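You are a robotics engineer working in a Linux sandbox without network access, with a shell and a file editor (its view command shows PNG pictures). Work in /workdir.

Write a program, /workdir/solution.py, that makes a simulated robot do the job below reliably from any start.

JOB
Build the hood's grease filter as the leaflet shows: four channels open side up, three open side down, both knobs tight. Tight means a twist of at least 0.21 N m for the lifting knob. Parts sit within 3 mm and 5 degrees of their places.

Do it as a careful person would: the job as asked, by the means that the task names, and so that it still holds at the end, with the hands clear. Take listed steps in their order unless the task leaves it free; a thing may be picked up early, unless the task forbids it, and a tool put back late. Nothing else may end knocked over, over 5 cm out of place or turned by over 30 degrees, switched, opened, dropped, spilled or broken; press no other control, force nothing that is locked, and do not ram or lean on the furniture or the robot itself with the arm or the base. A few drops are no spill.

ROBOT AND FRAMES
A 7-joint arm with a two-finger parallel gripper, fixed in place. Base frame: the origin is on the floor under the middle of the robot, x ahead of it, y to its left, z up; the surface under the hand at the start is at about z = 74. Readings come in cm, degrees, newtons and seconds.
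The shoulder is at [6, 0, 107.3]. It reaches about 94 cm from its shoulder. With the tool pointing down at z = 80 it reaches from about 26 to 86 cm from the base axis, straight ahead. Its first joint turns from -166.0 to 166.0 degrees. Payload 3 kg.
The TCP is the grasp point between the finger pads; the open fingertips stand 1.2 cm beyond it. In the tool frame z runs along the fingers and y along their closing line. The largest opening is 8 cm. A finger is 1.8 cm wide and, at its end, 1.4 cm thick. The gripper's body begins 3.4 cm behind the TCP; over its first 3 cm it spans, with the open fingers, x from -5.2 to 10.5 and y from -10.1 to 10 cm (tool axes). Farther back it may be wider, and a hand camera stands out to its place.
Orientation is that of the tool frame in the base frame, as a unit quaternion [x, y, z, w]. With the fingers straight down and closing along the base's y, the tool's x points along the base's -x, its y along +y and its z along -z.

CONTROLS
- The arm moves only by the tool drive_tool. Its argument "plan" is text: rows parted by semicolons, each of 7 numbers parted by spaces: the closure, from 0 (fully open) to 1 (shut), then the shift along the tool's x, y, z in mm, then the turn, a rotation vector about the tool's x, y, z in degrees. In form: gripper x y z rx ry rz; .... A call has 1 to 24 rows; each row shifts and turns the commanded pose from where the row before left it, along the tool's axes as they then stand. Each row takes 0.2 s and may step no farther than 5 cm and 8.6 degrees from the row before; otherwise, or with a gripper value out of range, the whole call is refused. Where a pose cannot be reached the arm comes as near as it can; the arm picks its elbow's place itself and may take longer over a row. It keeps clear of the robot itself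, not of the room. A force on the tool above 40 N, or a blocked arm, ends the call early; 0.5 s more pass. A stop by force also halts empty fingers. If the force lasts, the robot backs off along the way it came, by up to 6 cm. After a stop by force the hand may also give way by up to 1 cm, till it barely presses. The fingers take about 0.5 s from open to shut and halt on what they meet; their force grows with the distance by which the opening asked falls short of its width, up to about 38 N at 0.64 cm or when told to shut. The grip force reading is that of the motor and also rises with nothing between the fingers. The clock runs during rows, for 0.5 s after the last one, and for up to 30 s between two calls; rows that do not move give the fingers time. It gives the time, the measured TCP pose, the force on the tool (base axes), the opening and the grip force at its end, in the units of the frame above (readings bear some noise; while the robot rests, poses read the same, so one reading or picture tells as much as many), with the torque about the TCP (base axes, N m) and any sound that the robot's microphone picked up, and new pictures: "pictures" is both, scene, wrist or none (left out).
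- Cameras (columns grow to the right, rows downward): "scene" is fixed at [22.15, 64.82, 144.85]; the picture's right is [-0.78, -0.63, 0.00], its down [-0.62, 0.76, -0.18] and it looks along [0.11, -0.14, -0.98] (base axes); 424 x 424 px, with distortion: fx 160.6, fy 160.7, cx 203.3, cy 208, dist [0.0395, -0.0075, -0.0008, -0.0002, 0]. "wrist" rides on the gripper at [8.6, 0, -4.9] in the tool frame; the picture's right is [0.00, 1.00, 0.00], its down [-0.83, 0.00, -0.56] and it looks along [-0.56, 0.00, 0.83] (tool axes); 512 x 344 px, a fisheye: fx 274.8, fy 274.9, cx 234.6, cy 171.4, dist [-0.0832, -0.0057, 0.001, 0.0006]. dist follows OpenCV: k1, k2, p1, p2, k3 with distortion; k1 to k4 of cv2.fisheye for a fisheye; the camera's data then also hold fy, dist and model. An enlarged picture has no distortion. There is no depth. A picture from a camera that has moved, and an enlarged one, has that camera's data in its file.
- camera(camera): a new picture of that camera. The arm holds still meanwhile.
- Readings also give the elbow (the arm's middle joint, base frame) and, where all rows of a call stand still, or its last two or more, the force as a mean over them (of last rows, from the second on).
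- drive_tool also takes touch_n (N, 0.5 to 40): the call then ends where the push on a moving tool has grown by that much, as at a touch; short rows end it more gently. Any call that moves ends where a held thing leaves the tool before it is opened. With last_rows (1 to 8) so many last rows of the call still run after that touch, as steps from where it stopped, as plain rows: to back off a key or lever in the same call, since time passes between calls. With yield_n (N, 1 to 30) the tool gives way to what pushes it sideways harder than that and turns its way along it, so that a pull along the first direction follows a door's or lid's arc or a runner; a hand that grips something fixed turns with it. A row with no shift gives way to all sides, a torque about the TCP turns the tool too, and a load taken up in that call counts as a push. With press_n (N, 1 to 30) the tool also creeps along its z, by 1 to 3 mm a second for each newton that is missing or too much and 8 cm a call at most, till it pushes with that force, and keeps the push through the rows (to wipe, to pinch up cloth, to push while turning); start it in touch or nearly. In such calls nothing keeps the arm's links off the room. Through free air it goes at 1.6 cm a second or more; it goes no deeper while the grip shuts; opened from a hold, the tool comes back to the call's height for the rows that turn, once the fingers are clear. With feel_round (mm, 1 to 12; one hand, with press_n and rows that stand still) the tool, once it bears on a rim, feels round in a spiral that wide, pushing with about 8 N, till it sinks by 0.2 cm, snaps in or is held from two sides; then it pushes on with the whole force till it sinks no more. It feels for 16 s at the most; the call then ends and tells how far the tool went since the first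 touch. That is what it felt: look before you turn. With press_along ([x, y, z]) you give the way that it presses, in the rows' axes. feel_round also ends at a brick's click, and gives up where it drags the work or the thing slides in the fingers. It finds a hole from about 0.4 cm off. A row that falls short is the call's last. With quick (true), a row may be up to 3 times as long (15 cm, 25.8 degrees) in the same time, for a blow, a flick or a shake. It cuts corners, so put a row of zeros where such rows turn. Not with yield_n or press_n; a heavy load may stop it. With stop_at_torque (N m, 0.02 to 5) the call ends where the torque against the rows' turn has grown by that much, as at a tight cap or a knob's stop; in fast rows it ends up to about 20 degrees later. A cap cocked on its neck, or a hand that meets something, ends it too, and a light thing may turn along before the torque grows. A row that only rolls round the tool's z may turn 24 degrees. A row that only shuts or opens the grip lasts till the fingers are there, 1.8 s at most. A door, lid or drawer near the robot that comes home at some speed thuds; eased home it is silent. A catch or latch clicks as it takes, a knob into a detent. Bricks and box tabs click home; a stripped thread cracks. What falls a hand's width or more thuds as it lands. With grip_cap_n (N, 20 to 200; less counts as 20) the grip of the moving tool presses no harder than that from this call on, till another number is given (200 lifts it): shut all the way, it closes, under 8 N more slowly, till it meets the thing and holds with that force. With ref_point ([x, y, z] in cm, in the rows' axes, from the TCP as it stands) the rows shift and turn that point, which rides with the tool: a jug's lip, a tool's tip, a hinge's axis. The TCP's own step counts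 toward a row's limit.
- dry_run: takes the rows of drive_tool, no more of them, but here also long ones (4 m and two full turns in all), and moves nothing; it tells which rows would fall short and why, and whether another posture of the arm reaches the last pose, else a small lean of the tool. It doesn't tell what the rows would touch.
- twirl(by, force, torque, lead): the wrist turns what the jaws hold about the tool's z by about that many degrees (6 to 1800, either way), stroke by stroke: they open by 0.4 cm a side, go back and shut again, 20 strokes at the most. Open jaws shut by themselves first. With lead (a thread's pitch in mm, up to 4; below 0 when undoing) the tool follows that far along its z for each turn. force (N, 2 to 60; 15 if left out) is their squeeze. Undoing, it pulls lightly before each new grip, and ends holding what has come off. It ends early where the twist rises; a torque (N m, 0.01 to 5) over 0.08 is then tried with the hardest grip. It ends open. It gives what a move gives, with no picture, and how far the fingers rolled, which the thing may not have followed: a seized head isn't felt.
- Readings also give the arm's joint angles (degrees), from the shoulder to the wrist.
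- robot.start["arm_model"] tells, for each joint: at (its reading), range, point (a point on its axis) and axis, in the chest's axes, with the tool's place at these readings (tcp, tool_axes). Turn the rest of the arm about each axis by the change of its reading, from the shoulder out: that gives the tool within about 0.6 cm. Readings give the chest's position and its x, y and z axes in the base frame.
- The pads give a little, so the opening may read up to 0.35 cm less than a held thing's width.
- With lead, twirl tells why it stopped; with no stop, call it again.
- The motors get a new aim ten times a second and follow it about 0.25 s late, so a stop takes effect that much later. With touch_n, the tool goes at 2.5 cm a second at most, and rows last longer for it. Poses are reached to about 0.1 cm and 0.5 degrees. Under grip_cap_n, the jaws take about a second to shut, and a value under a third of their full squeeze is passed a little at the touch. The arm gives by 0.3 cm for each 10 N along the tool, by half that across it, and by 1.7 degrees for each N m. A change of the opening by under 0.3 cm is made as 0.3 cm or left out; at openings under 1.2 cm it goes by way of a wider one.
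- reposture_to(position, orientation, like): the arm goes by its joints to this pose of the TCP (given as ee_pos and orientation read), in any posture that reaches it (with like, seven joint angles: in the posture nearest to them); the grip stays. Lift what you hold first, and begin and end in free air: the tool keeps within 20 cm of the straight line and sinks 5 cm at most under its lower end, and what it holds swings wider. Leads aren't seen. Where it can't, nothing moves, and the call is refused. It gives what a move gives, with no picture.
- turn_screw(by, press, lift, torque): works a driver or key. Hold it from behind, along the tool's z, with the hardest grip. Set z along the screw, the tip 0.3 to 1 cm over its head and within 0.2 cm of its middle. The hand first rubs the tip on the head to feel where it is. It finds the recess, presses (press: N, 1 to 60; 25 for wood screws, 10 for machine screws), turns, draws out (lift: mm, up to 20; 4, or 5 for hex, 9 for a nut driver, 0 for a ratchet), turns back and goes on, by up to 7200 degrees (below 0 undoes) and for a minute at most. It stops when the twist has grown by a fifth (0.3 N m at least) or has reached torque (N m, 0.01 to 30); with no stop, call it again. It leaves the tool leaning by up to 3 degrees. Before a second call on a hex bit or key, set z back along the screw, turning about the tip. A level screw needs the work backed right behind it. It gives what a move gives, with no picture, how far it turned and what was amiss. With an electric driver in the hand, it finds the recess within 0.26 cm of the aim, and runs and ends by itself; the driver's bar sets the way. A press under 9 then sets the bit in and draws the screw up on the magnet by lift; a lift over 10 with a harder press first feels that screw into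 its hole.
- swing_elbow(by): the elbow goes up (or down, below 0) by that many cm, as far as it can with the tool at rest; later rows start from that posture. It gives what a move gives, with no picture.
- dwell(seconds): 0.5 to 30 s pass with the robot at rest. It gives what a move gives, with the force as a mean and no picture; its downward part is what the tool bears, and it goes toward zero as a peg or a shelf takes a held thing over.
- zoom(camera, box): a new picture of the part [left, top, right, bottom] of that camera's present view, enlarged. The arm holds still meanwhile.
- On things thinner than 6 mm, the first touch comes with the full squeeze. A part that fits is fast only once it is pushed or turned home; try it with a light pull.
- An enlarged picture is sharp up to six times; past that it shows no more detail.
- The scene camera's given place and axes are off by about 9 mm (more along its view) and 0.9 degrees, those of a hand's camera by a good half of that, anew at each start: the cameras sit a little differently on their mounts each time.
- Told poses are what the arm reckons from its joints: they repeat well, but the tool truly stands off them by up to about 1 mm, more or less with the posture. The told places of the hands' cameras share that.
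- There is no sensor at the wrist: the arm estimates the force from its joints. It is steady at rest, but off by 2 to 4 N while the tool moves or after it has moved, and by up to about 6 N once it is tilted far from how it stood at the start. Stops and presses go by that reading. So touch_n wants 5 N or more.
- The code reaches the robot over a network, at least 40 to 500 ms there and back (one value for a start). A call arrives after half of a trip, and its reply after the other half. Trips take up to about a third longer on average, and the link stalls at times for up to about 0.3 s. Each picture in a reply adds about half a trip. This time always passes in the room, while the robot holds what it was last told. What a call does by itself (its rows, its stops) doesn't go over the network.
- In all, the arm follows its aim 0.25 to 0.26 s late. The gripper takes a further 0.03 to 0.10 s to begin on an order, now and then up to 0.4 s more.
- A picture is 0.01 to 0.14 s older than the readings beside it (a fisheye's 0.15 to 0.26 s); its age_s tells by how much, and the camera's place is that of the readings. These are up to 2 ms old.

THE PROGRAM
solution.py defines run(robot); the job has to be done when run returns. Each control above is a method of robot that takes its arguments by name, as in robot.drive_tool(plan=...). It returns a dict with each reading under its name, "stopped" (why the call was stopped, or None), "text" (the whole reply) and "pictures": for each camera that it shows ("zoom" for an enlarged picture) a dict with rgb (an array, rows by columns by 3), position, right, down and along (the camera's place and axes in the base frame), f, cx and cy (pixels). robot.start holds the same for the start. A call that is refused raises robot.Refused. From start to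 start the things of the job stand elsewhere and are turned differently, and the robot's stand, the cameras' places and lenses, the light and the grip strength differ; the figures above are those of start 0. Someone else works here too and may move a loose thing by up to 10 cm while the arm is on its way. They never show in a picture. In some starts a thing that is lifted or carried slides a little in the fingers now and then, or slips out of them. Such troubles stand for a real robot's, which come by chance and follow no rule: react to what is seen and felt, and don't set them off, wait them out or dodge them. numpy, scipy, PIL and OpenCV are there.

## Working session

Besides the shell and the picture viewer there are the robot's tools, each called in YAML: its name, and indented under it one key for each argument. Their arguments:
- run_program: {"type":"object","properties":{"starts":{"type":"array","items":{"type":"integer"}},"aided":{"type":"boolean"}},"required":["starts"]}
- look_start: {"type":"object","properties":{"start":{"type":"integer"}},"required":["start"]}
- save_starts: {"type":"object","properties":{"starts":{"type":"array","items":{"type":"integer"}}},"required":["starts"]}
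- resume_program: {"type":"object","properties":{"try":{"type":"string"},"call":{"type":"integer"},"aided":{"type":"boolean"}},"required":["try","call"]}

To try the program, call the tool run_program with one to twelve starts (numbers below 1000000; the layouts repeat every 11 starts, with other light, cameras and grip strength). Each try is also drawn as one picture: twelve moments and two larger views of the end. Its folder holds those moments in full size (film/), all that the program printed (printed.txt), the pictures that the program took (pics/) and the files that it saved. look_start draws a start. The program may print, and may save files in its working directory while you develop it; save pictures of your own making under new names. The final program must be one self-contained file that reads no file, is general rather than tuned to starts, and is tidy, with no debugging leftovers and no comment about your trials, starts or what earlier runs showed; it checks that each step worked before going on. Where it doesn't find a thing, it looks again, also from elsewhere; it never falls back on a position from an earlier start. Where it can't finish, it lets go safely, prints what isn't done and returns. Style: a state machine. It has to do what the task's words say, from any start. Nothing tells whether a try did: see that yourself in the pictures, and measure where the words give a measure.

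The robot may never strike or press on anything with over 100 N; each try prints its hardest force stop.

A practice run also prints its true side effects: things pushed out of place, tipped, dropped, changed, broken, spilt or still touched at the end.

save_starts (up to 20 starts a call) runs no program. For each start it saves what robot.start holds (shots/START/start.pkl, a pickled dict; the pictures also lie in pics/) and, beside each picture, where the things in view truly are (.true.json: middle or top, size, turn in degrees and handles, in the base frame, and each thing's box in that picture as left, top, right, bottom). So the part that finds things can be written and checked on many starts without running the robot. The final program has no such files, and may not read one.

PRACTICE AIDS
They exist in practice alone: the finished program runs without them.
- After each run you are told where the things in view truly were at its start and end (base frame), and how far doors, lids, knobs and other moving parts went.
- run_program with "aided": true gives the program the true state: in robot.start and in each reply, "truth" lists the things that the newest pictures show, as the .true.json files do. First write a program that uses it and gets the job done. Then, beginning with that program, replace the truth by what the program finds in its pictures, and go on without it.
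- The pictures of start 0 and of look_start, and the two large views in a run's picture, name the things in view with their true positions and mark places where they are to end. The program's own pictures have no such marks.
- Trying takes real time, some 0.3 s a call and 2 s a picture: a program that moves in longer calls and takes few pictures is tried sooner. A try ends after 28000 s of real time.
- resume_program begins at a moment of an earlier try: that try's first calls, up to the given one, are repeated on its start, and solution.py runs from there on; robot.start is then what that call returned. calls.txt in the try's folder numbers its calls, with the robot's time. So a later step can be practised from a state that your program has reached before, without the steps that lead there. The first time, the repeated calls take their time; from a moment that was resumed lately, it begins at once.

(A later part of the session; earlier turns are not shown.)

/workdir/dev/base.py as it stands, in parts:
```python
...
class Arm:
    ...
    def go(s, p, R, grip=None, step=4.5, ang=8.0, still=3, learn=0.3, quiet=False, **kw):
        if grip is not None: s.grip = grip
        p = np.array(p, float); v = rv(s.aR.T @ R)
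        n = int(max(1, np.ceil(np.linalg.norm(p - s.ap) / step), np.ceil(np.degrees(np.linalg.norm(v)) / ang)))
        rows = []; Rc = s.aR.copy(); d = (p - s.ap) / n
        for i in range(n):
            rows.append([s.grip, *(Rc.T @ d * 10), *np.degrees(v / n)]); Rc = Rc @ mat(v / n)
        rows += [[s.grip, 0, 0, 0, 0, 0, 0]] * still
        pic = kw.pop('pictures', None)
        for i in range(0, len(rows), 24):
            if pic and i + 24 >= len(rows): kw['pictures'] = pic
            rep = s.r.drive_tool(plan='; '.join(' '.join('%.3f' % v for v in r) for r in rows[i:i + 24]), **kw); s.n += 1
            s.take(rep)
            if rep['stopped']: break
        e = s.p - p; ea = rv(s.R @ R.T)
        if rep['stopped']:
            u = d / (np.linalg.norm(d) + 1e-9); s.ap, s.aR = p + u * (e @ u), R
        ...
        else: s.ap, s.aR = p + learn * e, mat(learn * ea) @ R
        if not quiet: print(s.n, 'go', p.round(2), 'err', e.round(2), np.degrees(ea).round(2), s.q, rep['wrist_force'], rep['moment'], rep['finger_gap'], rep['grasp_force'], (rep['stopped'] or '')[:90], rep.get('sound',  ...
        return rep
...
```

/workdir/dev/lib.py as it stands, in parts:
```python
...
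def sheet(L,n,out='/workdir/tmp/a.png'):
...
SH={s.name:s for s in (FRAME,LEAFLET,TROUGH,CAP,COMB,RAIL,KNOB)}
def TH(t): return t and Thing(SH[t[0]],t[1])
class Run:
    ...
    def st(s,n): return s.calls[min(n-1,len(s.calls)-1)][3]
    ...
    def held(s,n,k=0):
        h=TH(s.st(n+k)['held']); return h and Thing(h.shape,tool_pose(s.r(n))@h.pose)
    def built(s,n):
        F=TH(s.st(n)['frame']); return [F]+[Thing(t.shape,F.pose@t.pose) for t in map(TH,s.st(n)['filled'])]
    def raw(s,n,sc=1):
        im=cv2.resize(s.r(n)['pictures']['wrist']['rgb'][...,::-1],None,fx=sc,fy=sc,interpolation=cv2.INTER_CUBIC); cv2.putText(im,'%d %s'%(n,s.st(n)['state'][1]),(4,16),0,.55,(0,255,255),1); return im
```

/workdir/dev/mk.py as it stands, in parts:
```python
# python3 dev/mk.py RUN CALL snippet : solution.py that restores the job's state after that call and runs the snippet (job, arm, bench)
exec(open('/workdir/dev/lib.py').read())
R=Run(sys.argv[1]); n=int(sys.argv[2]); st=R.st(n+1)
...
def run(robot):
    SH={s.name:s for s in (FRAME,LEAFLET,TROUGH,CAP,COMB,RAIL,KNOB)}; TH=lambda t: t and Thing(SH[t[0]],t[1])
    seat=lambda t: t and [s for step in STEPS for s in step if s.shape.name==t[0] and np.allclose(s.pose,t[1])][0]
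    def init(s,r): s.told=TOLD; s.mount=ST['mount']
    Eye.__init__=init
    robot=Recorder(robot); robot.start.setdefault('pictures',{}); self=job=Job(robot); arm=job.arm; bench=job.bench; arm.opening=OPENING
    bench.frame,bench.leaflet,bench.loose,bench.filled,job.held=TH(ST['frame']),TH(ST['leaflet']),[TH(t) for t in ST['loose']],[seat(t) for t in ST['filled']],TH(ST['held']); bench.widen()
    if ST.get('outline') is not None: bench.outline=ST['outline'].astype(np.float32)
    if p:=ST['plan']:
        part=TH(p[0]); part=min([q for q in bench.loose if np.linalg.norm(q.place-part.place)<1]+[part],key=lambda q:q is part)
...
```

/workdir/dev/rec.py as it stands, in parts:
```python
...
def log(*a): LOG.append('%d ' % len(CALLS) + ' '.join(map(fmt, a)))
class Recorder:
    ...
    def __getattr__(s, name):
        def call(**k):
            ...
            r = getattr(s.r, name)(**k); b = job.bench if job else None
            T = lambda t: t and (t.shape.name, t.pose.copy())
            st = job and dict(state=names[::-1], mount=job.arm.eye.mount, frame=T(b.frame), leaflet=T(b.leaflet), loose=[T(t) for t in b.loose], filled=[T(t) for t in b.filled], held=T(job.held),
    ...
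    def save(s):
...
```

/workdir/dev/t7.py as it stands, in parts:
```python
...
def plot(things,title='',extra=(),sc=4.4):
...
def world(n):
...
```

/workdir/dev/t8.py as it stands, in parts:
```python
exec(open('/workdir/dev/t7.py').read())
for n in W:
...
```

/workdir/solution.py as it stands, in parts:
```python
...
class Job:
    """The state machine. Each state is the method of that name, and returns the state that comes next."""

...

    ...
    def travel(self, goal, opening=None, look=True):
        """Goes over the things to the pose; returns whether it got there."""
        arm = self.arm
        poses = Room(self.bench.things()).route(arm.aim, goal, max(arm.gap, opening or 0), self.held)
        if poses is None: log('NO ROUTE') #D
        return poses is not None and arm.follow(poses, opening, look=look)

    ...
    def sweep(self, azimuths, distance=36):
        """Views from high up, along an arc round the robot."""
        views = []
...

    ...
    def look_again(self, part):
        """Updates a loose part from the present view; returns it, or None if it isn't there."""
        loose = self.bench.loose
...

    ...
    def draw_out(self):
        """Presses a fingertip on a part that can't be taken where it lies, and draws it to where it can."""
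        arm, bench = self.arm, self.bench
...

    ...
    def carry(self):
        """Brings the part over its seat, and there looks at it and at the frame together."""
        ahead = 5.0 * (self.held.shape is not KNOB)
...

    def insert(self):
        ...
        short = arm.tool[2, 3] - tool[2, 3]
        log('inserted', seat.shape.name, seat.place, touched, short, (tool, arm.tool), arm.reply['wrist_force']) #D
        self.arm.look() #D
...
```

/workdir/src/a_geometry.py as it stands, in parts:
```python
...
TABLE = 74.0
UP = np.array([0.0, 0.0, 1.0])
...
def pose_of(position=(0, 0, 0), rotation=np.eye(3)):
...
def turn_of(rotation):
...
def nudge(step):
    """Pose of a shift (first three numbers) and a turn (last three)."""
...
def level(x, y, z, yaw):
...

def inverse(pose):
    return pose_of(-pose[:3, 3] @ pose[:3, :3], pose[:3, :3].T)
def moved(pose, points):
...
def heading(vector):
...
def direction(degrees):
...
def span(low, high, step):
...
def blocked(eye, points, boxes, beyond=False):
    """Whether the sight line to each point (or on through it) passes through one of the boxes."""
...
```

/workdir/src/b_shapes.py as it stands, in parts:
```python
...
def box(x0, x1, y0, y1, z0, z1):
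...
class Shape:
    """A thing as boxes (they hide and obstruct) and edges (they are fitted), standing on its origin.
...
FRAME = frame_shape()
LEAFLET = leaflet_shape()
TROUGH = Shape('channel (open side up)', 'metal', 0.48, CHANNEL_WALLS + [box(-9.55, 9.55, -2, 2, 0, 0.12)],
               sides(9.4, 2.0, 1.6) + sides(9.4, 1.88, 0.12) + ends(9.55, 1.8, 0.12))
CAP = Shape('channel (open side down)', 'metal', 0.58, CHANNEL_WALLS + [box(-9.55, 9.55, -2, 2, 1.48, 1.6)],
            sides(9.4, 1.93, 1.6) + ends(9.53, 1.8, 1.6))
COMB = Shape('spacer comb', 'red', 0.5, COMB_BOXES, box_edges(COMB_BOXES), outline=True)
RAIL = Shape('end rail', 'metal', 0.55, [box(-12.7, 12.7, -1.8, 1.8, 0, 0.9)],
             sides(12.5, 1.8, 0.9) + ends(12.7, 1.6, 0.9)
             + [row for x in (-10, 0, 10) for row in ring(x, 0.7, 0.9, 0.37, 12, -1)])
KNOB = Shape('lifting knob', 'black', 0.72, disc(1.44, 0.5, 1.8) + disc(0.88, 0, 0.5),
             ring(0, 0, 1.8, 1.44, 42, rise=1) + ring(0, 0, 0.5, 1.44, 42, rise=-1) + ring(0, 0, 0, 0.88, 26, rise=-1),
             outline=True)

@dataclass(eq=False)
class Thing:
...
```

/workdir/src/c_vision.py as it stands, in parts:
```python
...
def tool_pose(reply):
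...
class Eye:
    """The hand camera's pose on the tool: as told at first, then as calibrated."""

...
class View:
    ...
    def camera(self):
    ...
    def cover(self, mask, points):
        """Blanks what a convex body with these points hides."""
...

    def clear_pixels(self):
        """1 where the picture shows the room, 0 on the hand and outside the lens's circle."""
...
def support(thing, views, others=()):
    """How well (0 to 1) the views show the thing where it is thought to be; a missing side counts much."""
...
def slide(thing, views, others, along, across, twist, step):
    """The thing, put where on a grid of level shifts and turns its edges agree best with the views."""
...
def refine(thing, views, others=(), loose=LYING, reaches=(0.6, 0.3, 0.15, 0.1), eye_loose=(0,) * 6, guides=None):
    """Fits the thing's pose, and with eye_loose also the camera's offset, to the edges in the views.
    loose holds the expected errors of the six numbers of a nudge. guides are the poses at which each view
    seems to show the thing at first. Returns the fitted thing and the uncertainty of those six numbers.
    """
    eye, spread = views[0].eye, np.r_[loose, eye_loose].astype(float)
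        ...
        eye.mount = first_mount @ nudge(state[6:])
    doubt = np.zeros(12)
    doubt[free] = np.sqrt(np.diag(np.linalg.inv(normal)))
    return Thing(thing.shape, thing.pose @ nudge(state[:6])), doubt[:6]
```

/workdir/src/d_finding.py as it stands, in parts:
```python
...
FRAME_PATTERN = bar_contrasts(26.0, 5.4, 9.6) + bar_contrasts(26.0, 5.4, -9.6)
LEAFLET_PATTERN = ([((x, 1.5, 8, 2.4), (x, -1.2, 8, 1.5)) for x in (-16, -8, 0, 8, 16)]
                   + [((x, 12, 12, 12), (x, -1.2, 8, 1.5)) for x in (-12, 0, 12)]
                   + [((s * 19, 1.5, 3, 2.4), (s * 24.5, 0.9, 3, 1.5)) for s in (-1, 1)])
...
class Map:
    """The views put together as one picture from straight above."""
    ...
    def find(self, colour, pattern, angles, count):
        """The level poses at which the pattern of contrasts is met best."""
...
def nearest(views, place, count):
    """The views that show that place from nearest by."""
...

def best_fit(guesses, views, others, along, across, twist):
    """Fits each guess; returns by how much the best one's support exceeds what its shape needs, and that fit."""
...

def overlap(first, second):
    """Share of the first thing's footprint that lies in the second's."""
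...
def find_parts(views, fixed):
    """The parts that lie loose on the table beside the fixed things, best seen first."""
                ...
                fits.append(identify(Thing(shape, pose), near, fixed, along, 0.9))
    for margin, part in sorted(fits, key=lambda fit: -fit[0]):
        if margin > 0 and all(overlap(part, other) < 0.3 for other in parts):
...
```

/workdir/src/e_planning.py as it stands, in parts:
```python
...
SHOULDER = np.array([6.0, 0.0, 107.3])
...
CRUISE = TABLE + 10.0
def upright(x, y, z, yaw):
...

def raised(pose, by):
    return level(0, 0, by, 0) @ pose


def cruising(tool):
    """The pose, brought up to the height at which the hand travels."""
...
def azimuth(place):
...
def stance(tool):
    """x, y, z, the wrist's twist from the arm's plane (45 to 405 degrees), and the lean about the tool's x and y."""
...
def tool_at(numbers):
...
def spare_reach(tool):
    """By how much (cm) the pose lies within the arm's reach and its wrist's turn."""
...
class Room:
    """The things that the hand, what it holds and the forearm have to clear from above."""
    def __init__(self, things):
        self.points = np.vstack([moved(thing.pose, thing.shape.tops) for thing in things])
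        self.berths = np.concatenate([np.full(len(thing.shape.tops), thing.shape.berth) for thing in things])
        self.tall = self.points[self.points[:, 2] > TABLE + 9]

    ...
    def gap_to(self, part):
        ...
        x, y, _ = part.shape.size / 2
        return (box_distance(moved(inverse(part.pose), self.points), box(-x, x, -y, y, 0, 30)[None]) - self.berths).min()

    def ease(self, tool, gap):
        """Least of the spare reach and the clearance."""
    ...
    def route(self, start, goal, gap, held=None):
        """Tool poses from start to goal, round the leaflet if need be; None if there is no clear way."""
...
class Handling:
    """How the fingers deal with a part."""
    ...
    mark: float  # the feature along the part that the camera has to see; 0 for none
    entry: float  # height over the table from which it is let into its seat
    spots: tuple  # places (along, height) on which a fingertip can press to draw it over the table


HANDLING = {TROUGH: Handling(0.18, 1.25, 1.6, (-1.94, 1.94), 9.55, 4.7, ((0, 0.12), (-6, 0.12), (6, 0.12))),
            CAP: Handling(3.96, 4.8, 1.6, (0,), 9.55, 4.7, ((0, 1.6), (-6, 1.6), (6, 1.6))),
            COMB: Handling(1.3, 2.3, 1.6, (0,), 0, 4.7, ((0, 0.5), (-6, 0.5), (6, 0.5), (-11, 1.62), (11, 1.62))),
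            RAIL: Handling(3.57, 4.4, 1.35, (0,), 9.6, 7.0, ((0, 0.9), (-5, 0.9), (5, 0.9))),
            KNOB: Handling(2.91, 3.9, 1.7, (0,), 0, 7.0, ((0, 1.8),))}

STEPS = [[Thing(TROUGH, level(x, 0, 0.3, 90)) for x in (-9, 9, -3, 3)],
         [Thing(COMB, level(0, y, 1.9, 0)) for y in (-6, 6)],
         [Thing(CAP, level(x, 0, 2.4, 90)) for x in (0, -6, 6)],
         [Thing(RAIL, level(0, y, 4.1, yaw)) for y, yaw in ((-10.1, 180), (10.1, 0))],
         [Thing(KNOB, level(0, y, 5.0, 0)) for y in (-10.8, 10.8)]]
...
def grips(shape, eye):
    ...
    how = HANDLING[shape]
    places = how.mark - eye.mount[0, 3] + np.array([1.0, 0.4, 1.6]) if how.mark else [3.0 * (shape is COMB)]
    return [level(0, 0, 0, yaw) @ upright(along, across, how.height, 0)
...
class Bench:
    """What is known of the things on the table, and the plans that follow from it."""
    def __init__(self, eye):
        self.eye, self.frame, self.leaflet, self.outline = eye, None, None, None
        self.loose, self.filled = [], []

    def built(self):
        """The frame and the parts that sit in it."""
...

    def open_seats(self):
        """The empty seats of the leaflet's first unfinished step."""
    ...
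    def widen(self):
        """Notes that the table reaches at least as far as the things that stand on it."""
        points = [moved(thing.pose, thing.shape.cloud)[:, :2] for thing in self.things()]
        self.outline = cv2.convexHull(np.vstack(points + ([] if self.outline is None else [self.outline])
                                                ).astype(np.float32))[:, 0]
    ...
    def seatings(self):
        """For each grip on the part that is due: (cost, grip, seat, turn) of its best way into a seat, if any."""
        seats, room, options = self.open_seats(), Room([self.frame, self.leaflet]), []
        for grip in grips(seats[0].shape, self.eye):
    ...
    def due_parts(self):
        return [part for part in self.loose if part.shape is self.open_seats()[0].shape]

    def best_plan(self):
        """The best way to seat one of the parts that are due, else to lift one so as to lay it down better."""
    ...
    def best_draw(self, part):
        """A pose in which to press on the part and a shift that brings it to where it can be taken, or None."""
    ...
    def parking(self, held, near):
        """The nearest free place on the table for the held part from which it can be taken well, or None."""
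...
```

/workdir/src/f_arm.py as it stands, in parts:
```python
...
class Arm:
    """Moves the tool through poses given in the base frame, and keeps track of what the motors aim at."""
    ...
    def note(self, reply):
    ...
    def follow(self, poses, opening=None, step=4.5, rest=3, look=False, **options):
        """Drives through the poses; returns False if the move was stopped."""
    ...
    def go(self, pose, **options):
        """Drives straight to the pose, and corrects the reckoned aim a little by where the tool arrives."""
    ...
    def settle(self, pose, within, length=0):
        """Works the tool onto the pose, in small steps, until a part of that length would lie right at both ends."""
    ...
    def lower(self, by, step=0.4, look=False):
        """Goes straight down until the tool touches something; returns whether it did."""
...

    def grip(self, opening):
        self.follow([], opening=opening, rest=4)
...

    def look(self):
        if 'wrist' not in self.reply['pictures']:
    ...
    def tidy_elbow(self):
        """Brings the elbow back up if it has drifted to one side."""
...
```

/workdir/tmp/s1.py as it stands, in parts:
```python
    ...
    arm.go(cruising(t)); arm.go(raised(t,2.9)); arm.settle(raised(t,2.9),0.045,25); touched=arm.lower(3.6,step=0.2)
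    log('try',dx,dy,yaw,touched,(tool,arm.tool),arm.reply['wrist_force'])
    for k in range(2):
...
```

```bash
cd /workdir && cp -r src tmp/src_v1 && python3 - <<'E'
def sub(p,a,b,n=1):
    s=open(p).read(); assert s.count(a)>=1,(p,a); open(p,'w').write(s.replace(a,b))
def between(p,a,b,new):
    s=open(p).read(); i=s.index(a); j=s.index(b,i) if b else len(s); open(p,'w').write(s[:i]+new+s[j:])
B='src/b_shapes.py'; C='src/c_vision.py'; D='src/d_finding.py'; P='src/e_planning.py'; A='src/f_arm.py'
between(B,'@dataclass(eq=False)',None,'''def assembled(seats):
    """The frame with the parts in those seats, as one shape. Of their edges only the rails' are fixed enough to fit."""
    boxes = [np.sort(moved(seat.pose, corners), axis=0) for seat in seats for corners in seat.shape.boxes]
    edges = [np.r_[moved(seat.pose, row[:3]), (row[3:].reshape(2, 3) @ seat.pose[:3, :3].T).ravel()]
             for seat in seats if seat.shape is RAIL for row in RAIL.edges]
    return Shape('frame', 'metal', 0.5, [*FRAME.boxes, *boxes], [*FRAME.edges, *edges], berth=FRAME.berth)


@dataclass(eq=False)
class Thing:
    """A shape at a pose. margin is by how much its support in the pictures exceeded what the shape needs."""
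    shape: Shape
    pose: np.ndarray
    margin: float = 0.0

    @property
    def place(self):
        return self.pose[:3, 3]
''')
sub(C,'''    def clear_pixels(self):''','''    def hide(self, thing):
        """Leaves out of account what the thing covers."""
        mask = np.ones_like(self.clear)
        self.cover(mask, moved(thing.pose, thing.shape.cloud))
        self.clear = self.clear * cv2.erode(mask, np.ones((11, 11)))

    def clear_pixels(self):''')
sub(C,"""    seems to show the thing at first. Returns the fitted thing and the uncertainty of those six numbers.
""","""    seems to show the thing at first.
""")
between(C,"    doubt = np.zeros(12)",None,"    return Thing(thing.shape, thing.pose @ nudge(state[:6]))\n")
between(D,"def best_fit","def overlap",'''def judged(thing, views, others=()):
    return Thing(thing.shape, thing.pose, support(thing, views, others) - thing.shape.least)


def surest(things):
    return max(things, key=lambda thing: thing.margin)


def best_fit(guesses, views, others, along, across, twist):
    """Fits each guess, searching that far round it, and returns the best of them."""
    step = max(0.06, 1.5 * np.linalg.norm(views[0].camera[:3, 3] - guesses[0].place) / views[0].focal[0])
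    fits = []
    for guess in guesses:
        if twist:
            guess = slide(guess, views, others, 0, across, twist, step)
        guess = slide(guess, views, others, along, step if twist else across, 0, step)
        fits.append(refine(guess, views, others, (3, 3, 0, 0, 0, 3 * twist), (2 * step, step, 0.1)))
    return surest(judged(fit, views, others) for fit in fits)


def identify(part, views, others, along, across):
    """best_fit for the part and for what it is easily mistaken for."""
    guesses = {TROUGH: [Thing(CAP, part.pose)], CAP: [Thing(TROUGH, part.pose)],
               RAIL: [Thing(RAIL, part.pose @ level(0, 0, 0, 180))]}.get(part.shape, [])
    return best_fit([part] + guesses, views, others, along, across, 3 * (part.shape is not KNOB))


def seeming(frame, view):
    """The frame as one view of a badly known camera seems to show it."""
    guesses = [slide(Thing(frame.shape, raised(frame.pose, z)), [view], (), 3, 3, 4, 0.25) for z in (-1.5, 0, 1.5)]
    return surest(judged(refine(guess, [view], loose=(1,) * 6, reaches=(0.5, 0.25)), [view]) for guess in guesses)


def find_frame(views, guess):
    """The frame, roughly, turned as nearly like the guess as it can be; None if the views don't show it."""
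    yaw = heading(guess.pose[:, 0])
    for pose in Map(views, guess.place, 2.0).find('metal', FRAME_PATTERN, yaw + np.arange(-90, 90, 4), 4):
        for view in nearest(views, pose[:3, 3], 2):
            frame = seeming(Thing(guess.shape, pose), view)
            if frame.margin > 0:
                return Thing(frame.shape, level(*frame.place[:2], TABLE, heading(frame.pose[:, 0])))
    return None


def find_leaflet(views, frame):
    behind = heading(frame.place) - 90
    poses = Map(views, frame.place, 0.0).find('paper', LEAFLET_PATTERN, span(behind - 70, behind + 70, 3), 3)
    fits = [best_fit([Thing(LEAFLET, pose)], views, [frame], 3, 1.5, 3) for pose in poses]
    return surest(fits) if any(fit.margin > 0 for fit in fits) else None


''')
between(D,"    for margin, part in sorted(fits",None,'''    for part in sorted(fits, key=lambda fit: -fit.margin):
        if part.margin > 0 and all(overlap(part, other) < 0.3 for other in parts):
            parts.append(part)
    return parts


def calibrate(frame, views):
    """Fits the camera's mount and the frame together to those of the views that show it; None if they disagree."""
    seen = {view: seeming(frame, view) for view in views}
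    views = [view for view in views if seen[view].margin > 0]
    if len(views) < 6:
        return None
    guides = [seen[view].pose for view in views]
    frame = refine(frame, views, reaches=(0.3, 0.3, 0.15, 0.1), eye_loose=(1,) * 6, guides=guides)
    return frame if all(support(frame, [view]) > 0.55 for view in views) else None
''')
sub(P,'''def raised(pose, by):
    return level(0, 0, by, 0) @ pose


''','')
sub('src/a_geometry.py','def inverse(pose):','''def raised(pose, by):
    return level(0, 0, by, 0) @ pose


def inverse(pose):''')
between(P,"    entry: float  # height","STEPS = ",'''    entry: float  # height over the table from which it is let into its seat
    sights: tuple  # shifts of the tool (x, y) from over the seat, where the camera sees the frame beside the part
    spots: tuple  # places (along, height) on which a fingertip can press to draw it over the table


HANDLING = {
    TROUGH: Handling(0.18, 1.25, 1.6, (-1.94, 1.94), 9.55, 4.7, ((5, 0),), ((0, 0.12), (-6, 0.12), (6, 0.12))),
    CAP: Handling(3.96, 4.8, 1.6, (0,), 9.55, 4.7, ((5, 0),), ((0, 1.6), (-6, 1.6), (6, 1.6))),
    COMB: Handling(1.3, 2.3, 1.6, (0,), 0, 4.7, ((9, 2), (9, -2)),
                   ((0, 0.5), (-6, 0.5), (6, 0.5), (-11, 1.62), (11, 1.62))),
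    RAIL: Handling(3.57, 4.4, 1.35, (0,), 9.6, 7.0, ((5, 4.5), (5, -4.5)), ((0, 0.9), (-5, 0.9), (5, 0.9))),
    KNOB: Handling(2.89, 3.9, 1.7, (0,), 0, 7.0, ((0, 3), (0, -3)), ((0, 1.8),))}

''')
sub(P,"else [3.0 * (shape is COMB)]","else [-3.0 * (shape is COMB)]")
between(P,"        self.loose, self.filled = [], []","    def open_seats",'''        self.loose, self.filled, self.blanks = [], [], []

    def fill(self, seat):
        self.filled.append(seat)
        self.frame = Thing(assembled(self.filled), self.frame.pose)

    def things(self, but=None):
        return [thing for thing in (self.frame, self.leaflet, *self.loose) if thing and thing is not but]

    def trust(self, part):
        """The part's margin, less something for each time that a close look found nothing at its place."""
        return part.margin - 0.15 * sum(np.linalg.norm(part.place - blank) < 2.5 for blank in self.blanks)

    def wanted(self, shape):
        """The surest loose parts of that shape, as many as there are empty seats for them."""
        count = sum(seat.shape is shape and seat not in self.filled for step in STEPS for seat in step)
        parts = [part for part in self.loose if part.shape is shape and self.trust(part) > 0]
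        return sorted(parts, key=self.trust, reverse=True)[:count]

''')
sub(P,"for thing in self.things()]\n        self.outline","for thing in (self.frame, self.leaflet, *parts)]\n        self.outline")
sub(P,'''stand on it."""
''','''stand on it."""
        parts = [part for shape in HANDLING for part in self.wanted(shape)]
''')
sub(P,"Room([self.frame, self.leaflet]), []","Room([Thing(FRAME, self.frame.pose), self.leaflet]), []")
sub(P,"return [part for part in self.loose if part.shape is self.open_seats()[0].shape]","return self.wanted(self.open_seats()[0].shape)")
between(A,"    def grip(self","    def look",'''    def feel(self):
        """Feels round, bearing lightly on a rim, until what the fingers hold sinks in."""
        self.follow([], press_n=8, feel_round=3)
        self.aim = self.tool

    def grip(self, opening):
        self.follow([], opening=opening, rest=4)

    def twirl(self, by, torque):
        """Screws on what stands between the fingers; returns how far they rolled and whether the twist was reached."""
        reply = self.note(self.robot.twirl(by=by, lead=np.sign(by), force=15, torque=torque))
        self.aim, self.opening = self.tool, self.gap
        log('twirl', reply['fingers rolled'], reply['strokes'], reply['stopped'], reply['moment'], self.tool[:3, 3], reply['time_s']) #D
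        return reply['fingers rolled'], 'torque' in (reply['stopped'] or '')

''')
E
cat > src/g_job.py <<'E'


# ---------------------------------------------------------------- the job

State = enum.Enum('State', 'FIND_FRAME CALIBRATE SURVEY CHOOSE DRAW_OUT PICK CARRY INSERT TIGHTEN VERIFY RETAKE '
                           'PUT_DOWN FINISH END')
TORQUE = 0.3
PATIENCE = 12
CALIBRATION_STANCES = ((180, 19, 4.5, 9), (180, 19, 4.5, -9), (135, 11, 1, 0), (90, 19, 4.5, 0), (225, 11, 1, 0),
                       (270, 19, 4.5, 9), (270, 19, 4.5, -9), (315, 11, 1, 0), (360, 19, 4.5, 0))


class Job:
    """The state machine. Each state is the method of that name, and returns the state that comes next."""

    def __init__(self, robot):
        self.arm = Arm(robot)
        self.bench = Bench(self.arm.eye)
        self.views = []  # of the last sweep
        self.plan = None
        self.held = None  # the part in the fingers, posed in the tool's frame
        self.released = None  # where the tool was when it last let go
        self.setbacks = 0  # since a part was last seated
        self.attempts = 0  # to seat the part since it was picked up
        self.searches = 0  # in vain, for the part that is due

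    def run(self, state=State.FIND_FRAME):
        while state is not State.END:
            log('==', state.name, len(self.bench.filled)) #D
            try:
                state = getattr(self, state.name.lower())()
            except self.arm.robot.Refused as refusal:
                print(f'A move was refused: {refusal}')
                log('REFUSED', refusal) #D
                self.arm.aim, self.setbacks = self.arm.tool, self.setbacks + 4
                state = State.END if state is State.FINISH else State.SURVEY if self.bench.loose else State.FIND_FRAME
            if self.setbacks > PATIENCE and state is not State.END:
                state = State.FINISH

    def setback(self, what, state):
        """Lifts the hand clear after something went wrong; returns the state to go on with."""
        print(what)
        log('SETBACK', what) #D
        self.setbacks += 1
        self.rise(look=False)
        return state

    # ------------------------------------------------------------ moves and looks that the states share

    def travel(self, goal, opening=None, look=True):
        """Goes over the things to the pose; returns whether it got there."""
        arm = self.arm
        poses = Room(self.bench.things()).route(arm.aim, goal, max(arm.gap, opening or 0), self.held)
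        if poses is None: log('NO ROUTE', stance(goal)) #D
        return poses is not None and arm.follow(poses, opening, look=look)

    def rise(self, look=True):
        if self.arm.aim[2, 3] < CRUISE - 0.1:
            self.arm.go(raised(self.arm.aim, 1.5), step=0.5, rest=0)
            self.arm.go(cruising(self.arm.aim), look=look)

    def look(self):
        """A view of the room, without what the held part covers."""
        view = self.arm.look()
        if self.held:
            view.hide(self.in_hand())
        return view

    def sweep(self, azimuths, distance=36):
        """Views from high up, along an arc round the robot."""
        poses = [tool_at(np.r_[SHOULDER[:2] + distance * direction(degrees)[:2], TABLE + 29, 180, 0, 0])
                 for degrees in np.clip(azimuths, -150, 150)]
        return [self.look() for pose in poses if self.travel(pose, None if self.held else 8.0)]

    def holding(self):
        return abs(self.arm.gap - HANDLING[self.held.shape].width) < 0.12

    def in_hand(self):
        return Thing(self.held.shape, self.arm.tool @ self.held.pose)

    def measure_held(self):
        """Fits how the part sits in the fingers."""
        view = self.arm.look()
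        play = (0, 0, 0.5, 0, 0, 0) if self.held.shape is KNOB else (0.5, 0.05, 0.4, 0.7, 4.0, 0.5)
        part = slide(self.in_hand(), [view], (), 2.4 * play[0], 0, 0, 0.1)
        part = refine(part, [view], loose=play, reaches=(0.4, 0.2, 0.1))
        log('held', (inverse(self.plan.grip), inverse(view.tool) @ part.pose), support(part, [view])) #D
        self.held = Thing(part.shape, inverse(view.tool) @ part.pose)

    def take(self, part):
        """Shuts the fingers on the part and lifts it; returns the state to go on with."""
        arm = self.arm
        self.held = Thing(part.shape, inverse(arm.tool) @ part.pose)
        arm.grip(0.0)
        log('gripped', arm.gap, arm.reply['grasp_force'], (inverse(self.plan.grip), self.held.pose)) #D
        if not self.holding():
            self.held = None
            arm.grip(HANDLING[part.shape].gap)
            return self.setback(f'The fingers missed the {part.shape.name}.', State.SURVEY)
        self.rise()
        if not self.holding():
            return self.lost()
        self.measure_held()
        return State.CARRY if self.plan.seat else State.PUT_DOWN

    def lost(self):
        name, self.held = self.held.shape.name, None
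        log('LOST', self.arm.tool, inverse(self.bench.frame.pose) @ self.arm.tool, self.arm.reply['stopped']) #D
        self.arm.look() #D
        return self.setback(f'The {name} slipped out of the fingers.', State.SURVEY)

    def let_go(self):
        self.released, gap, self.held = self.arm.aim, HANDLING[self.held.shape].gap, None
        self.arm.grip(gap)

    def look_again(self, part):
        """Updates a loose part from the present view; returns it, or None if it isn't there."""
        bench = self.bench
        seen = identify(part, [self.look()], bench.things(part), 1.5, 0.9)
        log('again', seen.shape.name, (part.pose, seen.pose), seen.margin) #D
        bench.loose.remove(part)
        if seen.margin <= 0:
            bench.blanks.append(part.place)
            return None
        bench.loose.append(seen)
        return seen

    def seat_pose(self):
        """Where the part of the plan is to go."""
        return self.bench.frame.pose @ self.plan.seat.pose @ level(0, 0, 0, self.plan.turn)

    # ------------------------------------------------------------ the states

    def find_frame(self):
        """Looks round for the frame, and for the leaflet that stands behind it."""
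        bench, start, self.views = self.bench, tool_pose(self.arm.robot.start)[:3, 3], []
        for offsets in ((-25, 0, 25), (50, 75, -50, -75)):
            self.views += self.sweep(azimuth(start) + np.array(offsets) + 5 * self.setbacks)
            bench.frame = find_frame(self.views, Thing(FRAME, pose_of(start)))
            bench.leaflet = bench.frame and find_leaflet(self.views, bench.frame)
            if bench.leaflet:
                return State.CALIBRATE
        return self.setback('The frame or the leaflet is not in sight.', State.FIND_FRAME)

    def calibrate(self):
        """Looks at the frame from all sides, to learn how the camera sits on the hand."""
        eye, bench = self.arm.eye, self.bench
        poses = [tool_at(np.r_[bench.frame.place + height * UP, twist, 0, 0]) @ level(x, y, 0, 0)
                 for twist, height, x, y in CALIBRATION_STANCES]
        views = [self.look() for pose in poses if self.travel(pose)]
        frame = calibrate(bench.frame, views + nearest(self.views, bench.frame.place, 3))
        log('calibrated', frame and frame.pose, len(views), (eye.told, eye.mount), frame and [support(frame, [v]) for v in views]) #D
        if not frame:
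            eye.mount = eye.told
            return self.setback('The views of the frame disagree.', State.FIND_FRAME)
        bench.frame = frame
        return State.SURVEY

    def survey(self):
        """Looks over the table for the frame, the leaflet and the loose parts; from elsewhere after a vain search."""
        bench = self.bench
        distance, shift, width = ((36, 0, 50), (46, 8, 60), (31, -8, 75))[self.searches % 3]
        self.views = self.sweep(azimuth(bench.frame.place) + shift + span(-width, width, 25), distance)
        if support(bench.frame, nearest(self.views, bench.frame.place, 2) or [self.look()]) < 0.45:
            log('FRAME MOVED', support(bench.frame, nearest(self.views, bench.frame.place, 2))) #D
            frame = find_frame(self.views, bench.frame)
            if not frame:
                self.searches += 1
                return self.setback('The frame is not in sight.', State.SURVEY)
            bench.frame = refine(frame, nearest(self.views, frame.place, 3))
        if self.held:
            return State.CARRY if self.plan.seat and self.attempts < 3 else State.PUT_DOWN
        bench.leaflet = find_leaflet(self.views, bench.frame) or bench.leaflet
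        bench.loose = find_parts(self.views, [bench.frame, bench.leaflet])
        log('parts', support(bench.frame, nearest(self.views, bench.frame.place, 2)), *[f'{p.shape.name[-5:]}{p.place[:2].round(1)}{p.margin:.2f}' for p in bench.loose]) #D
        bench.widen()
        return State.CHOOSE

    def choose(self):
        """Picks the next part in the leaflet's order, and the way to take it."""
        bench = self.bench
        if not bench.open_seats():
            return State.FINISH
        if not bench.due_parts():
            self.searches, bench.blanks = self.searches + 1, []
            return self.setback(f'No {bench.open_seats()[0].shape.name} is in sight.', State.SURVEY)
        self.arm.tidy_elbow()
        self.plan, self.attempts = bench.best_plan(), 0
        return State.PICK if self.plan else State.DRAW_OUT

    def draw_out(self):
        """Presses a fingertip on a part that can't be taken where it lies, and draws it to where it can."""
        arm, bench = self.arm, self.bench
        for part in bench.due_parts():
            if draw := bench.best_draw(part):
                break
        else:
            self.searches += 1
            return self.setback('No part that is due can be reached.', State.SURVEY)
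        tool, shift = draw
        log('draw', part.shape.name, stance(tool), shift[:3, 3]) #D
        if not self.travel(cruising(tool), 0.0):
            return self.setback(f'The way to the {part.shape.name} is blocked.', State.SURVEY)
        seen = self.look_again(part)
        if not seen:
            return self.setback(f'The {part.shape.name} is not where it was.', State.SURVEY)
        tool = level(*(seen.place - part.place), 0) @ tool
        if not arm.lower(arm.aim[2, 3] - tool[2, 3] - 2, step=0.4):
            arm.settle(raised(tool, 2), 0.15)
            arm.lower(2.6, step=0.25)
        log('pressed', arm.tool[2, 3] - tool[2, 3], arm.reply['wrist_force']) #D
        if abs(arm.tool[2, 3] - tool[2, 3]) > 0.5:
            return self.setback(f'The fingertip did not come down on the {part.shape.name}.', State.SURVEY)
        arm.go(shift @ arm.aim, step=0.5, press_n=7, press_along=list(-UP @ arm.tool[:3, :3]))
        log('drawn', arm.tool[2, 3] - tool[2, 3], arm.reply['wrist_force'], arm.reply['stopped']) #D
        arm.aim, seen.pose = arm.tool, shift @ seen.pose
        self.setbacks += 0.5
        self.rise()
        if not self.look_again(seen):
            return self.setback(f'The {part.shape.name} did not follow the finger.', State.SURVEY)
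        return State.CHOOSE

    def pick(self):
        """Comes down on the part, looking at it from two heights, and takes it."""
        arm, bench, plan = self.arm, self.bench, self.plan
        part, shape, gap = plan.part, plan.part.shape, HANDLING[plan.part.shape].gap
        spin = level(0, 0, 0, plan.spin)
        if not self.travel(cruising(part.pose @ spin @ plan.grip), gap):
            return self.setback(f'The way to the {shape.name} is blocked.', State.SURVEY)
        for height in (3.5, 0):
            part = self.look_again(part)
            if not part:
                return self.setback(f'The {shape.name} is not where it was.', State.SURVEY)
            tool = part.pose @ spin @ plan.grip
            if (part.shape is not shape or abs(turn_of(inverse(plan.part.pose) @ part.pose)[2]) > 20
                    or Room(bench.things(part)).ease(tool, gap) < -0.1):
                return self.setback(f'The {shape.name} lies otherwise than it seemed.', State.CHOOSE)
            arm.settle(raised(tool, arm.aim[2, 3] - tool[2, 3]), 0.15 if height else 0.06)
            touched = arm.lower(arm.aim[2, 3] - tool[2, 3] - height, step=0.4 if height else 0.25, look=height > 0)
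            if touched and arm.tool[2, 3] > tool[2, 3] + 0.25:
                return self.setback(f'The fingers met something over the {shape.name}.', State.SURVEY)
        bench.loose.remove(part)
        return self.take(Thing(shape, part.pose @ spin))

    def carry(self):
        """Brings the part over its seat, and there looks at it and at the frame together."""
        bench, how, views = self.bench, HANDLING[self.held.shape], []
        tool = cruising(self.seat_pose() @ self.plan.grip)
        if spare_reach(self.seat_pose() @ self.plan.grip) < -0.2 or self.attempts >= 3:
            return State.PUT_DOWN
        for shifts in (how.sights, [(0, 0)]):
            for x, y in () if views else shifts:
                arrived = self.travel(tool @ level(x, y, 0, 0))
                if not self.holding():
                    return self.lost()
                if arrived:
                    self.measure_held()
                    views.append(self.look())
        self.attempts += 1
        if not views:
            return self.setback('The way to the frame is blocked.', State.SURVEY)
        frame = refine(bench.frame, views, loose=(0.3, 0.3, 0, 0, 0, 1))
        log('frame', (bench.frame.pose, frame.pose), [support(frame, [view]) for view in views]) #D
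        if support(frame, views) < 0.45:
            return self.setback('The frame is not where it was.', State.SURVEY)
        bench.frame = frame
        return State.INSERT

    def insert(self):
        """Lets the part down into its seat, feeling for it if the part comes to rest on a rim."""
        arm, shape = self.arm, self.held.shape
        tool = self.seat_pose() @ inverse(self.held.pose)
        depth = HANDLING[shape].entry - self.plan.seat.place[2]
        home = tool[2, 3] + 0.5 * (shape is KNOB)
        arm.go(cruising(tool), rest=0)
        if self.holding() and not arm.lower(CRUISE - tool[2, 3] - depth, step=0.4):
            arm.settle(raised(tool, depth), 0.045, shape.size[0])
            arm.lower(depth + 0.9, step=0.2)
        log('inserted', shape.name, self.plan.seat.place, arm.tool[2, 3] - home, (tool, arm.tool), arm.reply['wrist_force']) #D
        for _ in range(2):
            if self.holding() and arm.tool[2, 3] - home > (0.65 if self.attempts == 1 else 0.3):
                arm.feel()
                log('FELT', arm.tool[2, 3] - home, (tool, arm.tool)) #D
        if not self.holding():
            return self.lost()
        if not -0.5 < arm.tool[2, 3] - home < 0.3:
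            self.arm.look() #D
            return self.setback(f'The {shape.name} did not go in.', State.CARRY)
        if shape is KNOB:
            return State.TIGHTEN
        self.let_go()
        return State.VERIFY

    def tighten(self):
        """Screws the knob down until the twist is reached, and tries that twist once more."""
        arm, self.held = self.arm, None
        tool = raised(arm.tool, (self.seat_pose() @ self.plan.grip)[2, 3] - arm.tool[2, 3])
        rolled = stops = 0
        while stops < 2 and rolled < 3600:
            degrees, reached = arm.twirl(720 if 300 < rolled < 1500 and not stops else 360, TORQUE)
            rolled, stops = rolled + max(degrees, 60), (stops + 1) * reached
            arm.go(tool)
        self.released = tool
        if stops < 2:
            return self.setback('The knob does not get tight.', State.RETAKE)
        return State.VERIFY

    def verify(self):
        """Looks whether the part that was let go sits in its seat."""
        bench, shape, target = self.bench, self.plan.seat.shape, self.seat_pose()
        self.rise()
        views = [self.look()]
        play = (0.1, 0.1, 0.3, 0, 0, 0) if shape is KNOB else (0.2, 0.3, 0.3, 3, 2, 2)
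        part = refine(Thing(shape, target), views, [bench.frame], play, (0.4, 0.2, 0.1))
        near_half = np.outer([0, 0.5], [shape.size[0], 0, 0])
        off = np.linalg.norm(moved(part.pose, near_half) - moved(target, near_half), axis=1).max()
        log('verify', (target, part.pose), off, support(part, views, [bench.frame])) #D
        if off > 0.6 or support(part, views, [bench.frame]) < 0.35:
            return self.setback(f'The {shape.name} does not sit in its seat.', State.RETAKE)
        bench.fill(self.plan.seat)
        self.setbacks = self.searches = 0
        return State.CHOOSE

    def retake(self):
        """Takes the part again where it was let go."""
        arm, shape = self.arm, self.plan.seat.shape
        arm.settle(cruising(self.released), 0.06)
        if arm.lower(CRUISE - self.released[2, 3], step=0.25) and arm.tool[2, 3] > self.released[2, 3] + 1:
            return self.setback(f'The fingers met something over the {shape.name}.', State.SURVEY)
        if shape is KNOB:
            return State.TIGHTEN
        return self.take(Thing(shape, self.seat_pose()))

    def put_down(self):
        """Lays the held part on a free place of the table, from which it can be taken afresh."""
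        arm, bench = self.arm, self.bench
        part = bench.parking(self.held, arm.tool[:3, 3]) or Thing(self.held.shape, self.plan.part.pose)
        tool = part.pose @ inverse(self.held.pose)
        log('park', part.pose) #D
        if self.travel(cruising(tool), look=False) and not arm.lower(CRUISE - tool[2, 3] - 2, step=0.4):
            arm.lower(2.9, step=0.2)
        if not self.holding():
            return self.lost()
        bench.loose.append(Thing(part.shape, part.pose, 0.1))
        if arm.tool[2, 3] - tool[2, 3] > 0.6:
            return self.setback(f'The place for the {part.shape.name} is not free.', State.PUT_DOWN)
        self.let_go()
        self.rise(look=False)
        self.setbacks += 0.5
        return State.CHOOSE

    def finish(self):
        """Lays down what is still held, takes the hand clear, and tells what isn't done."""
        arm, bench = self.arm, self.bench
        for _ in range(3):
            if self.held:
                self.put_down()
        if self.held:
            arm.lower(arm.aim[2, 3] - TABLE, step=0.25)
            self.let_go()
        self.rise(look=False)
        if bench.frame:
            self.travel(tool_at(np.r_[bench.frame.place + 19 * UP, 180, 0, 0]) @ level(6, 0, 0, 0), 8.0)
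        missing = [seat.shape.name for step in STEPS for seat in step if seat not in bench.filled]
        print('Not fitted: ' + ', '.join(missing) if missing else 'The filter is built and both knobs are tight.')
        return State.END


def run(robot):
    robot = Recorder(robot) #D
    try: #D
        Job(robot).run() #D
    finally: #D
        robot.save() #D
    return #D
    Job(robot).run()
E
python3 - <<'E'
p='/workdir/src/e_planning.py'; s=open(p).read()
s=s.replace("""        self.points = np.vstack([moved(thing.pose, thing.shape.tops) for thing in things])
        self.berths = np.concatenate([np.full(len(thing.shape.tops), thing.shape.berth) for thing in things])
""","""        self.points = np.vstack([np.empty((0, 3))] + [moved(thing.pose, thing.shape.tops) for thing in things])
        self.berths = np.repeat([thing.shape.berth for thing in things], [len(thing.shape.tops) for thing in things]
                                if things else 0)
""").replace("""        self.berths = np.repeat([thing.shape.berth for thing in things], [len(thing.shape.tops) for thing in things]
                                if things else 0)
""","""        self.berths = np.array([thing.shape.berth for thing in things for _ in thing.shape.tops])
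""")
s=s.replace("""box(-x, x, -y, y, 0, 30)[None]) - self.berths).min()""","""box(-x, x, -y, y, 0, 30)[None]) - self.berths).min()""")
open(p,'w').write(s)
p='/workdir/dev/lib.py'; s=open(p).read()
s=s.replace("""    def built(s,n):
        F=TH(s.st(n)['frame']); return [F]+[Thing(t.shape,F.pose@t.pose) for t in map(TH,s.st(n)['filled'])]
""","""    def frame(s,n): return Thing(assembled([TH(t) for t in s.st(n)['filled']]),s.st(n)['frame'][1])
""").replace("def TH(t): return t and Thing(SH[t[0]],t[1])","def TH(t): return t and Thing(SH[t[0]],t[1],t[2] if len(t)>2 else .2)")
s+="def log(*a): pass\n"
open(p,'w').write(s)
p='/workdir/dev/mk.py'; s=open(p).read()
s=s.replace("TH=lambda t: t and Thing(SH[t[0]],t[1])","TH=lambda t: t and Thing(SH[t[0]],t[1],t[2] if len(t)>2 else .2)").replace("; bench.widen()\n","; bench.widen()\n    bench.frame=Thing(assembled(bench.filled),bench.frame.pose)\n")
open(p,'w').write(s)
p='/workdir/dev/rec.py'; s=open(p).read()
s=s.replace("(t.shape.name, t.pose.copy())","(t.shape.name, t.pose.copy(), t.margin)")
open(p,'w').write(s)
E
cat dev/t7.py; ./build.sh dev
```

```text
exec(open('/workdir/dev/lib.py').read())
def plot(things,title='',extra=(),sc=4.4):
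    im=np.full((500,640,3),255,np.uint8)
    F=[t for t in things if t.shape is FRAME][0]; R=level(0,0,0,90-azimuth(F.place))@level(-6,0,0,0)
    px=lambda p:(moved(R,p)[...,:2]*[sc,-sc]+[320,470]).astype(np.int32)
    for r in (30,50,70,80): cv2.circle(im,(320,470),int(r*sc),(220,220,220))
    col={FRAME:(90,90,90),LEAFLET:(0,200,200),TROUGH:(255,0,0),CAP:(0,150,0),COMB:(0,0,255),RAIL:(200,0,200),KNOB:(0,0,0)}
    for t in things:
        for lo,hi in t.shape.boxes: cv2.polylines(im,[px(moved(t.pose,[[lo[0],lo[1],0],[hi[0],lo[1],0],[hi[0],hi[1],0],[lo[0],hi[1],0]]))],True,col[t.shape])
    for p in extra: cv2.circle(im,tuple(int(v) for v in px(p[:3,3])),2,(0,128,255),-1)
    cv2.putText(im,title,(5,20),0,.7,(0,0,0)); return im
W=pickle.load(open('/workdir/tmp/worlds.pkl','rb')); S={s.name:s for s in HANDLING}
def world(n):
    m,F,Lf,P=W[n]; return m,Thing(FRAME,F),Thing(LEAFLET,Lf),[Thing(S[a],b) for a,b in P]
if __name__=='__main__' and len(sys.argv)>1 and sys.argv[1]=='plot':
    L=[]
    for n in W:
        m,F,Lf,P=world(n); L.append(plot([F,Lf]+P,'%d az%.0f r%.0f'%(n,azimuth(F.place),radius(F.place))))
    sheet(L,3)
1355 solution.py
```

```bash
cd /workdir && sed -i 's/\[Thing(S\[a\],b) for a,b in P\]/[Thing(S[a],b,.3) for a,b in P]/; s/F=\[t for t in things if t.shape is FRAME\]\[0\]/F=things[0]/; s/True,col\[t.shape\])/True,col.get(t.shape,(90,90,90)))/' dev/t7.py && cat > dev/t6.py <<'E'
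exec(open('/workdir/dev/t7.py').read())
class E: pass
def simulate(m,F,Lf,P):
    eye=E(); eye.mount=m; B=Bench(eye); B.frame,B.leaflet,B.loose=F,Lf,list(P); B.widen(); out=[]; ex=[]; drawn=list(P)
    at=[upright(*F.place[:2],CRUISE,azimuth(F.place)+180)]
    def go(goal,held=None,tag='NOROUTE'):
        goal=cruising(goal); r=Room(B.things()).route(at[0],goal,HANDLING[B.open_seats()[0].shape].gap,held)
        if r is None: out.append(tag)
        else: ex.extend(r); at[0]=goal
    while B.open_seats() and len(out)<40:
        pl=B.best_plan()
        if pl is None:
            for p in B.due_parts():
                d=B.best_draw(p)
                if d: break
            else: out.append('STUCK'); break
            out.append('[draw %s %.0f lean %.0f]'%(p.shape.name[-5:],np.linalg.norm(d[1][:3,3]),np.hypot(*stance(d[0])[4:]))); go(d[0])
            at[0]=d[1]@at[0]; q=Thing(p.shape,d[1]@p.pose,.3); B.loose=[q if a is p else a for a in B.loose]; drawn.append(q); continue
        e=Room(B.things(pl.part)).ease(pl.part.pose@level(0,0,0,pl.spin)@pl.grip,HANDLING[pl.part.shape].gap)
        go(pl.part.pose@level(0,0,0,pl.spin)@pl.grip); B.loose.remove(pl.part); held=Thing(pl.part.shape,inverse(pl.grip))
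        if pl.seat is None:
            q=B.parking(held,pl.part.place); out.append('[park]')
            if q is None: out.append('NOPARK'); break
            q.margin=.3; go(q.pose@pl.grip,held); B.loose.append(q); drawn.append(q); continue
        t=F.pose@pl.seat.pose@level(0,0,0,pl.turn)@pl.grip
        for x,y in HANDLING[pl.part.shape].sights: go(t@level(x,y,0,0),held,'nosight')
        go(t,held)
        out.append('%.1f'%e); B.fill(pl.seat)
    return out,plot([F,Lf]+drawn,'',ex)
if __name__=='__main__':
  L=[]
  for n in W:
    t0=time.time(); out,im=simulate(*world(n)); print(n,'%.0fs'%(time.time()-t0),*out); cv2.putText(im,str(n),(5,20),0,.7,(0,0,0)); L.append(im)
  sheet(L,3)
E
python3 dev/t6.py
```

```text
11 7s 2.2 1.3 3.0 0.7 [draw  comb 3 lean 0] 1.0 [draw  comb 12 lean 32] 1.3 3.0 3.0 [draw down) 3 lean 0] 0.8 1.5 [draw  rail 3 lean 0] 0.6 2.6 3.0
12 2s 3.0 2.0 2.8 0.0 3.0 STUCK
13 5s 3.0 2.2 0.4 [draw e up) 8 lean 16] 2.3 1.7 [draw  comb 8 lean 0] 1.3 3.0 3.0 [draw down) 3 lean 0] 0.6 3.0 3.0 3.0 3.0
14 8s 1.0 3.0 0.6 3.0 3.0 [draw  comb 8 lean 0] 1.2 3.0 2.5 [draw down) 3 lean 0] 0.6 3.0 [draw  rail 8 lean 0] 1.7 3.0 3.0
15 2s 3.0 1.1 0.6 3.0 1.5 1.0 3.0 0.6 3.0 3.0 0.4 3.0 3.0
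16 3s 1.8 3.0 3.0 0.4 1.0 [draw  comb 5 lean 0] 0.5 1.7 1.5 0.0 3.0 0.6 3.0 3.0
17 5s 1.5 3.0 3.0 0.6 1.7 [draw  comb 3 lean 0] 0.7 1.2 3.0 [draw down) 3 lean 0] 0.6 2.9 3.0 3.0 3.0
18 2s 0.6 1.6 3.0 [park] 3.0 3.0 [draw  comb 8 lean 16] 0.7 3.0 0.9 0.9 3.0 3.0 3.0 3.0
19 2s 1.8 3.0 1.1 [park] 0.7 3.0 2.3 3.0 0.6 3.0 3.0 3.0 3.0 3.0
20 2s 0.7 0.9 3.0 0.6 0.4 [draw  comb 8 lean 8] 1.0 3.0 0.6 2.7 3.0 3.0 3.0 3.0
21 3s 3.0 3.0 3.0 [draw e up) 3 lean 0] 0.6 3.0 [draw  comb 8 lean 0] 1.4 3.0 0.6 0.2 2.5 3.0 3.0 3.0
```

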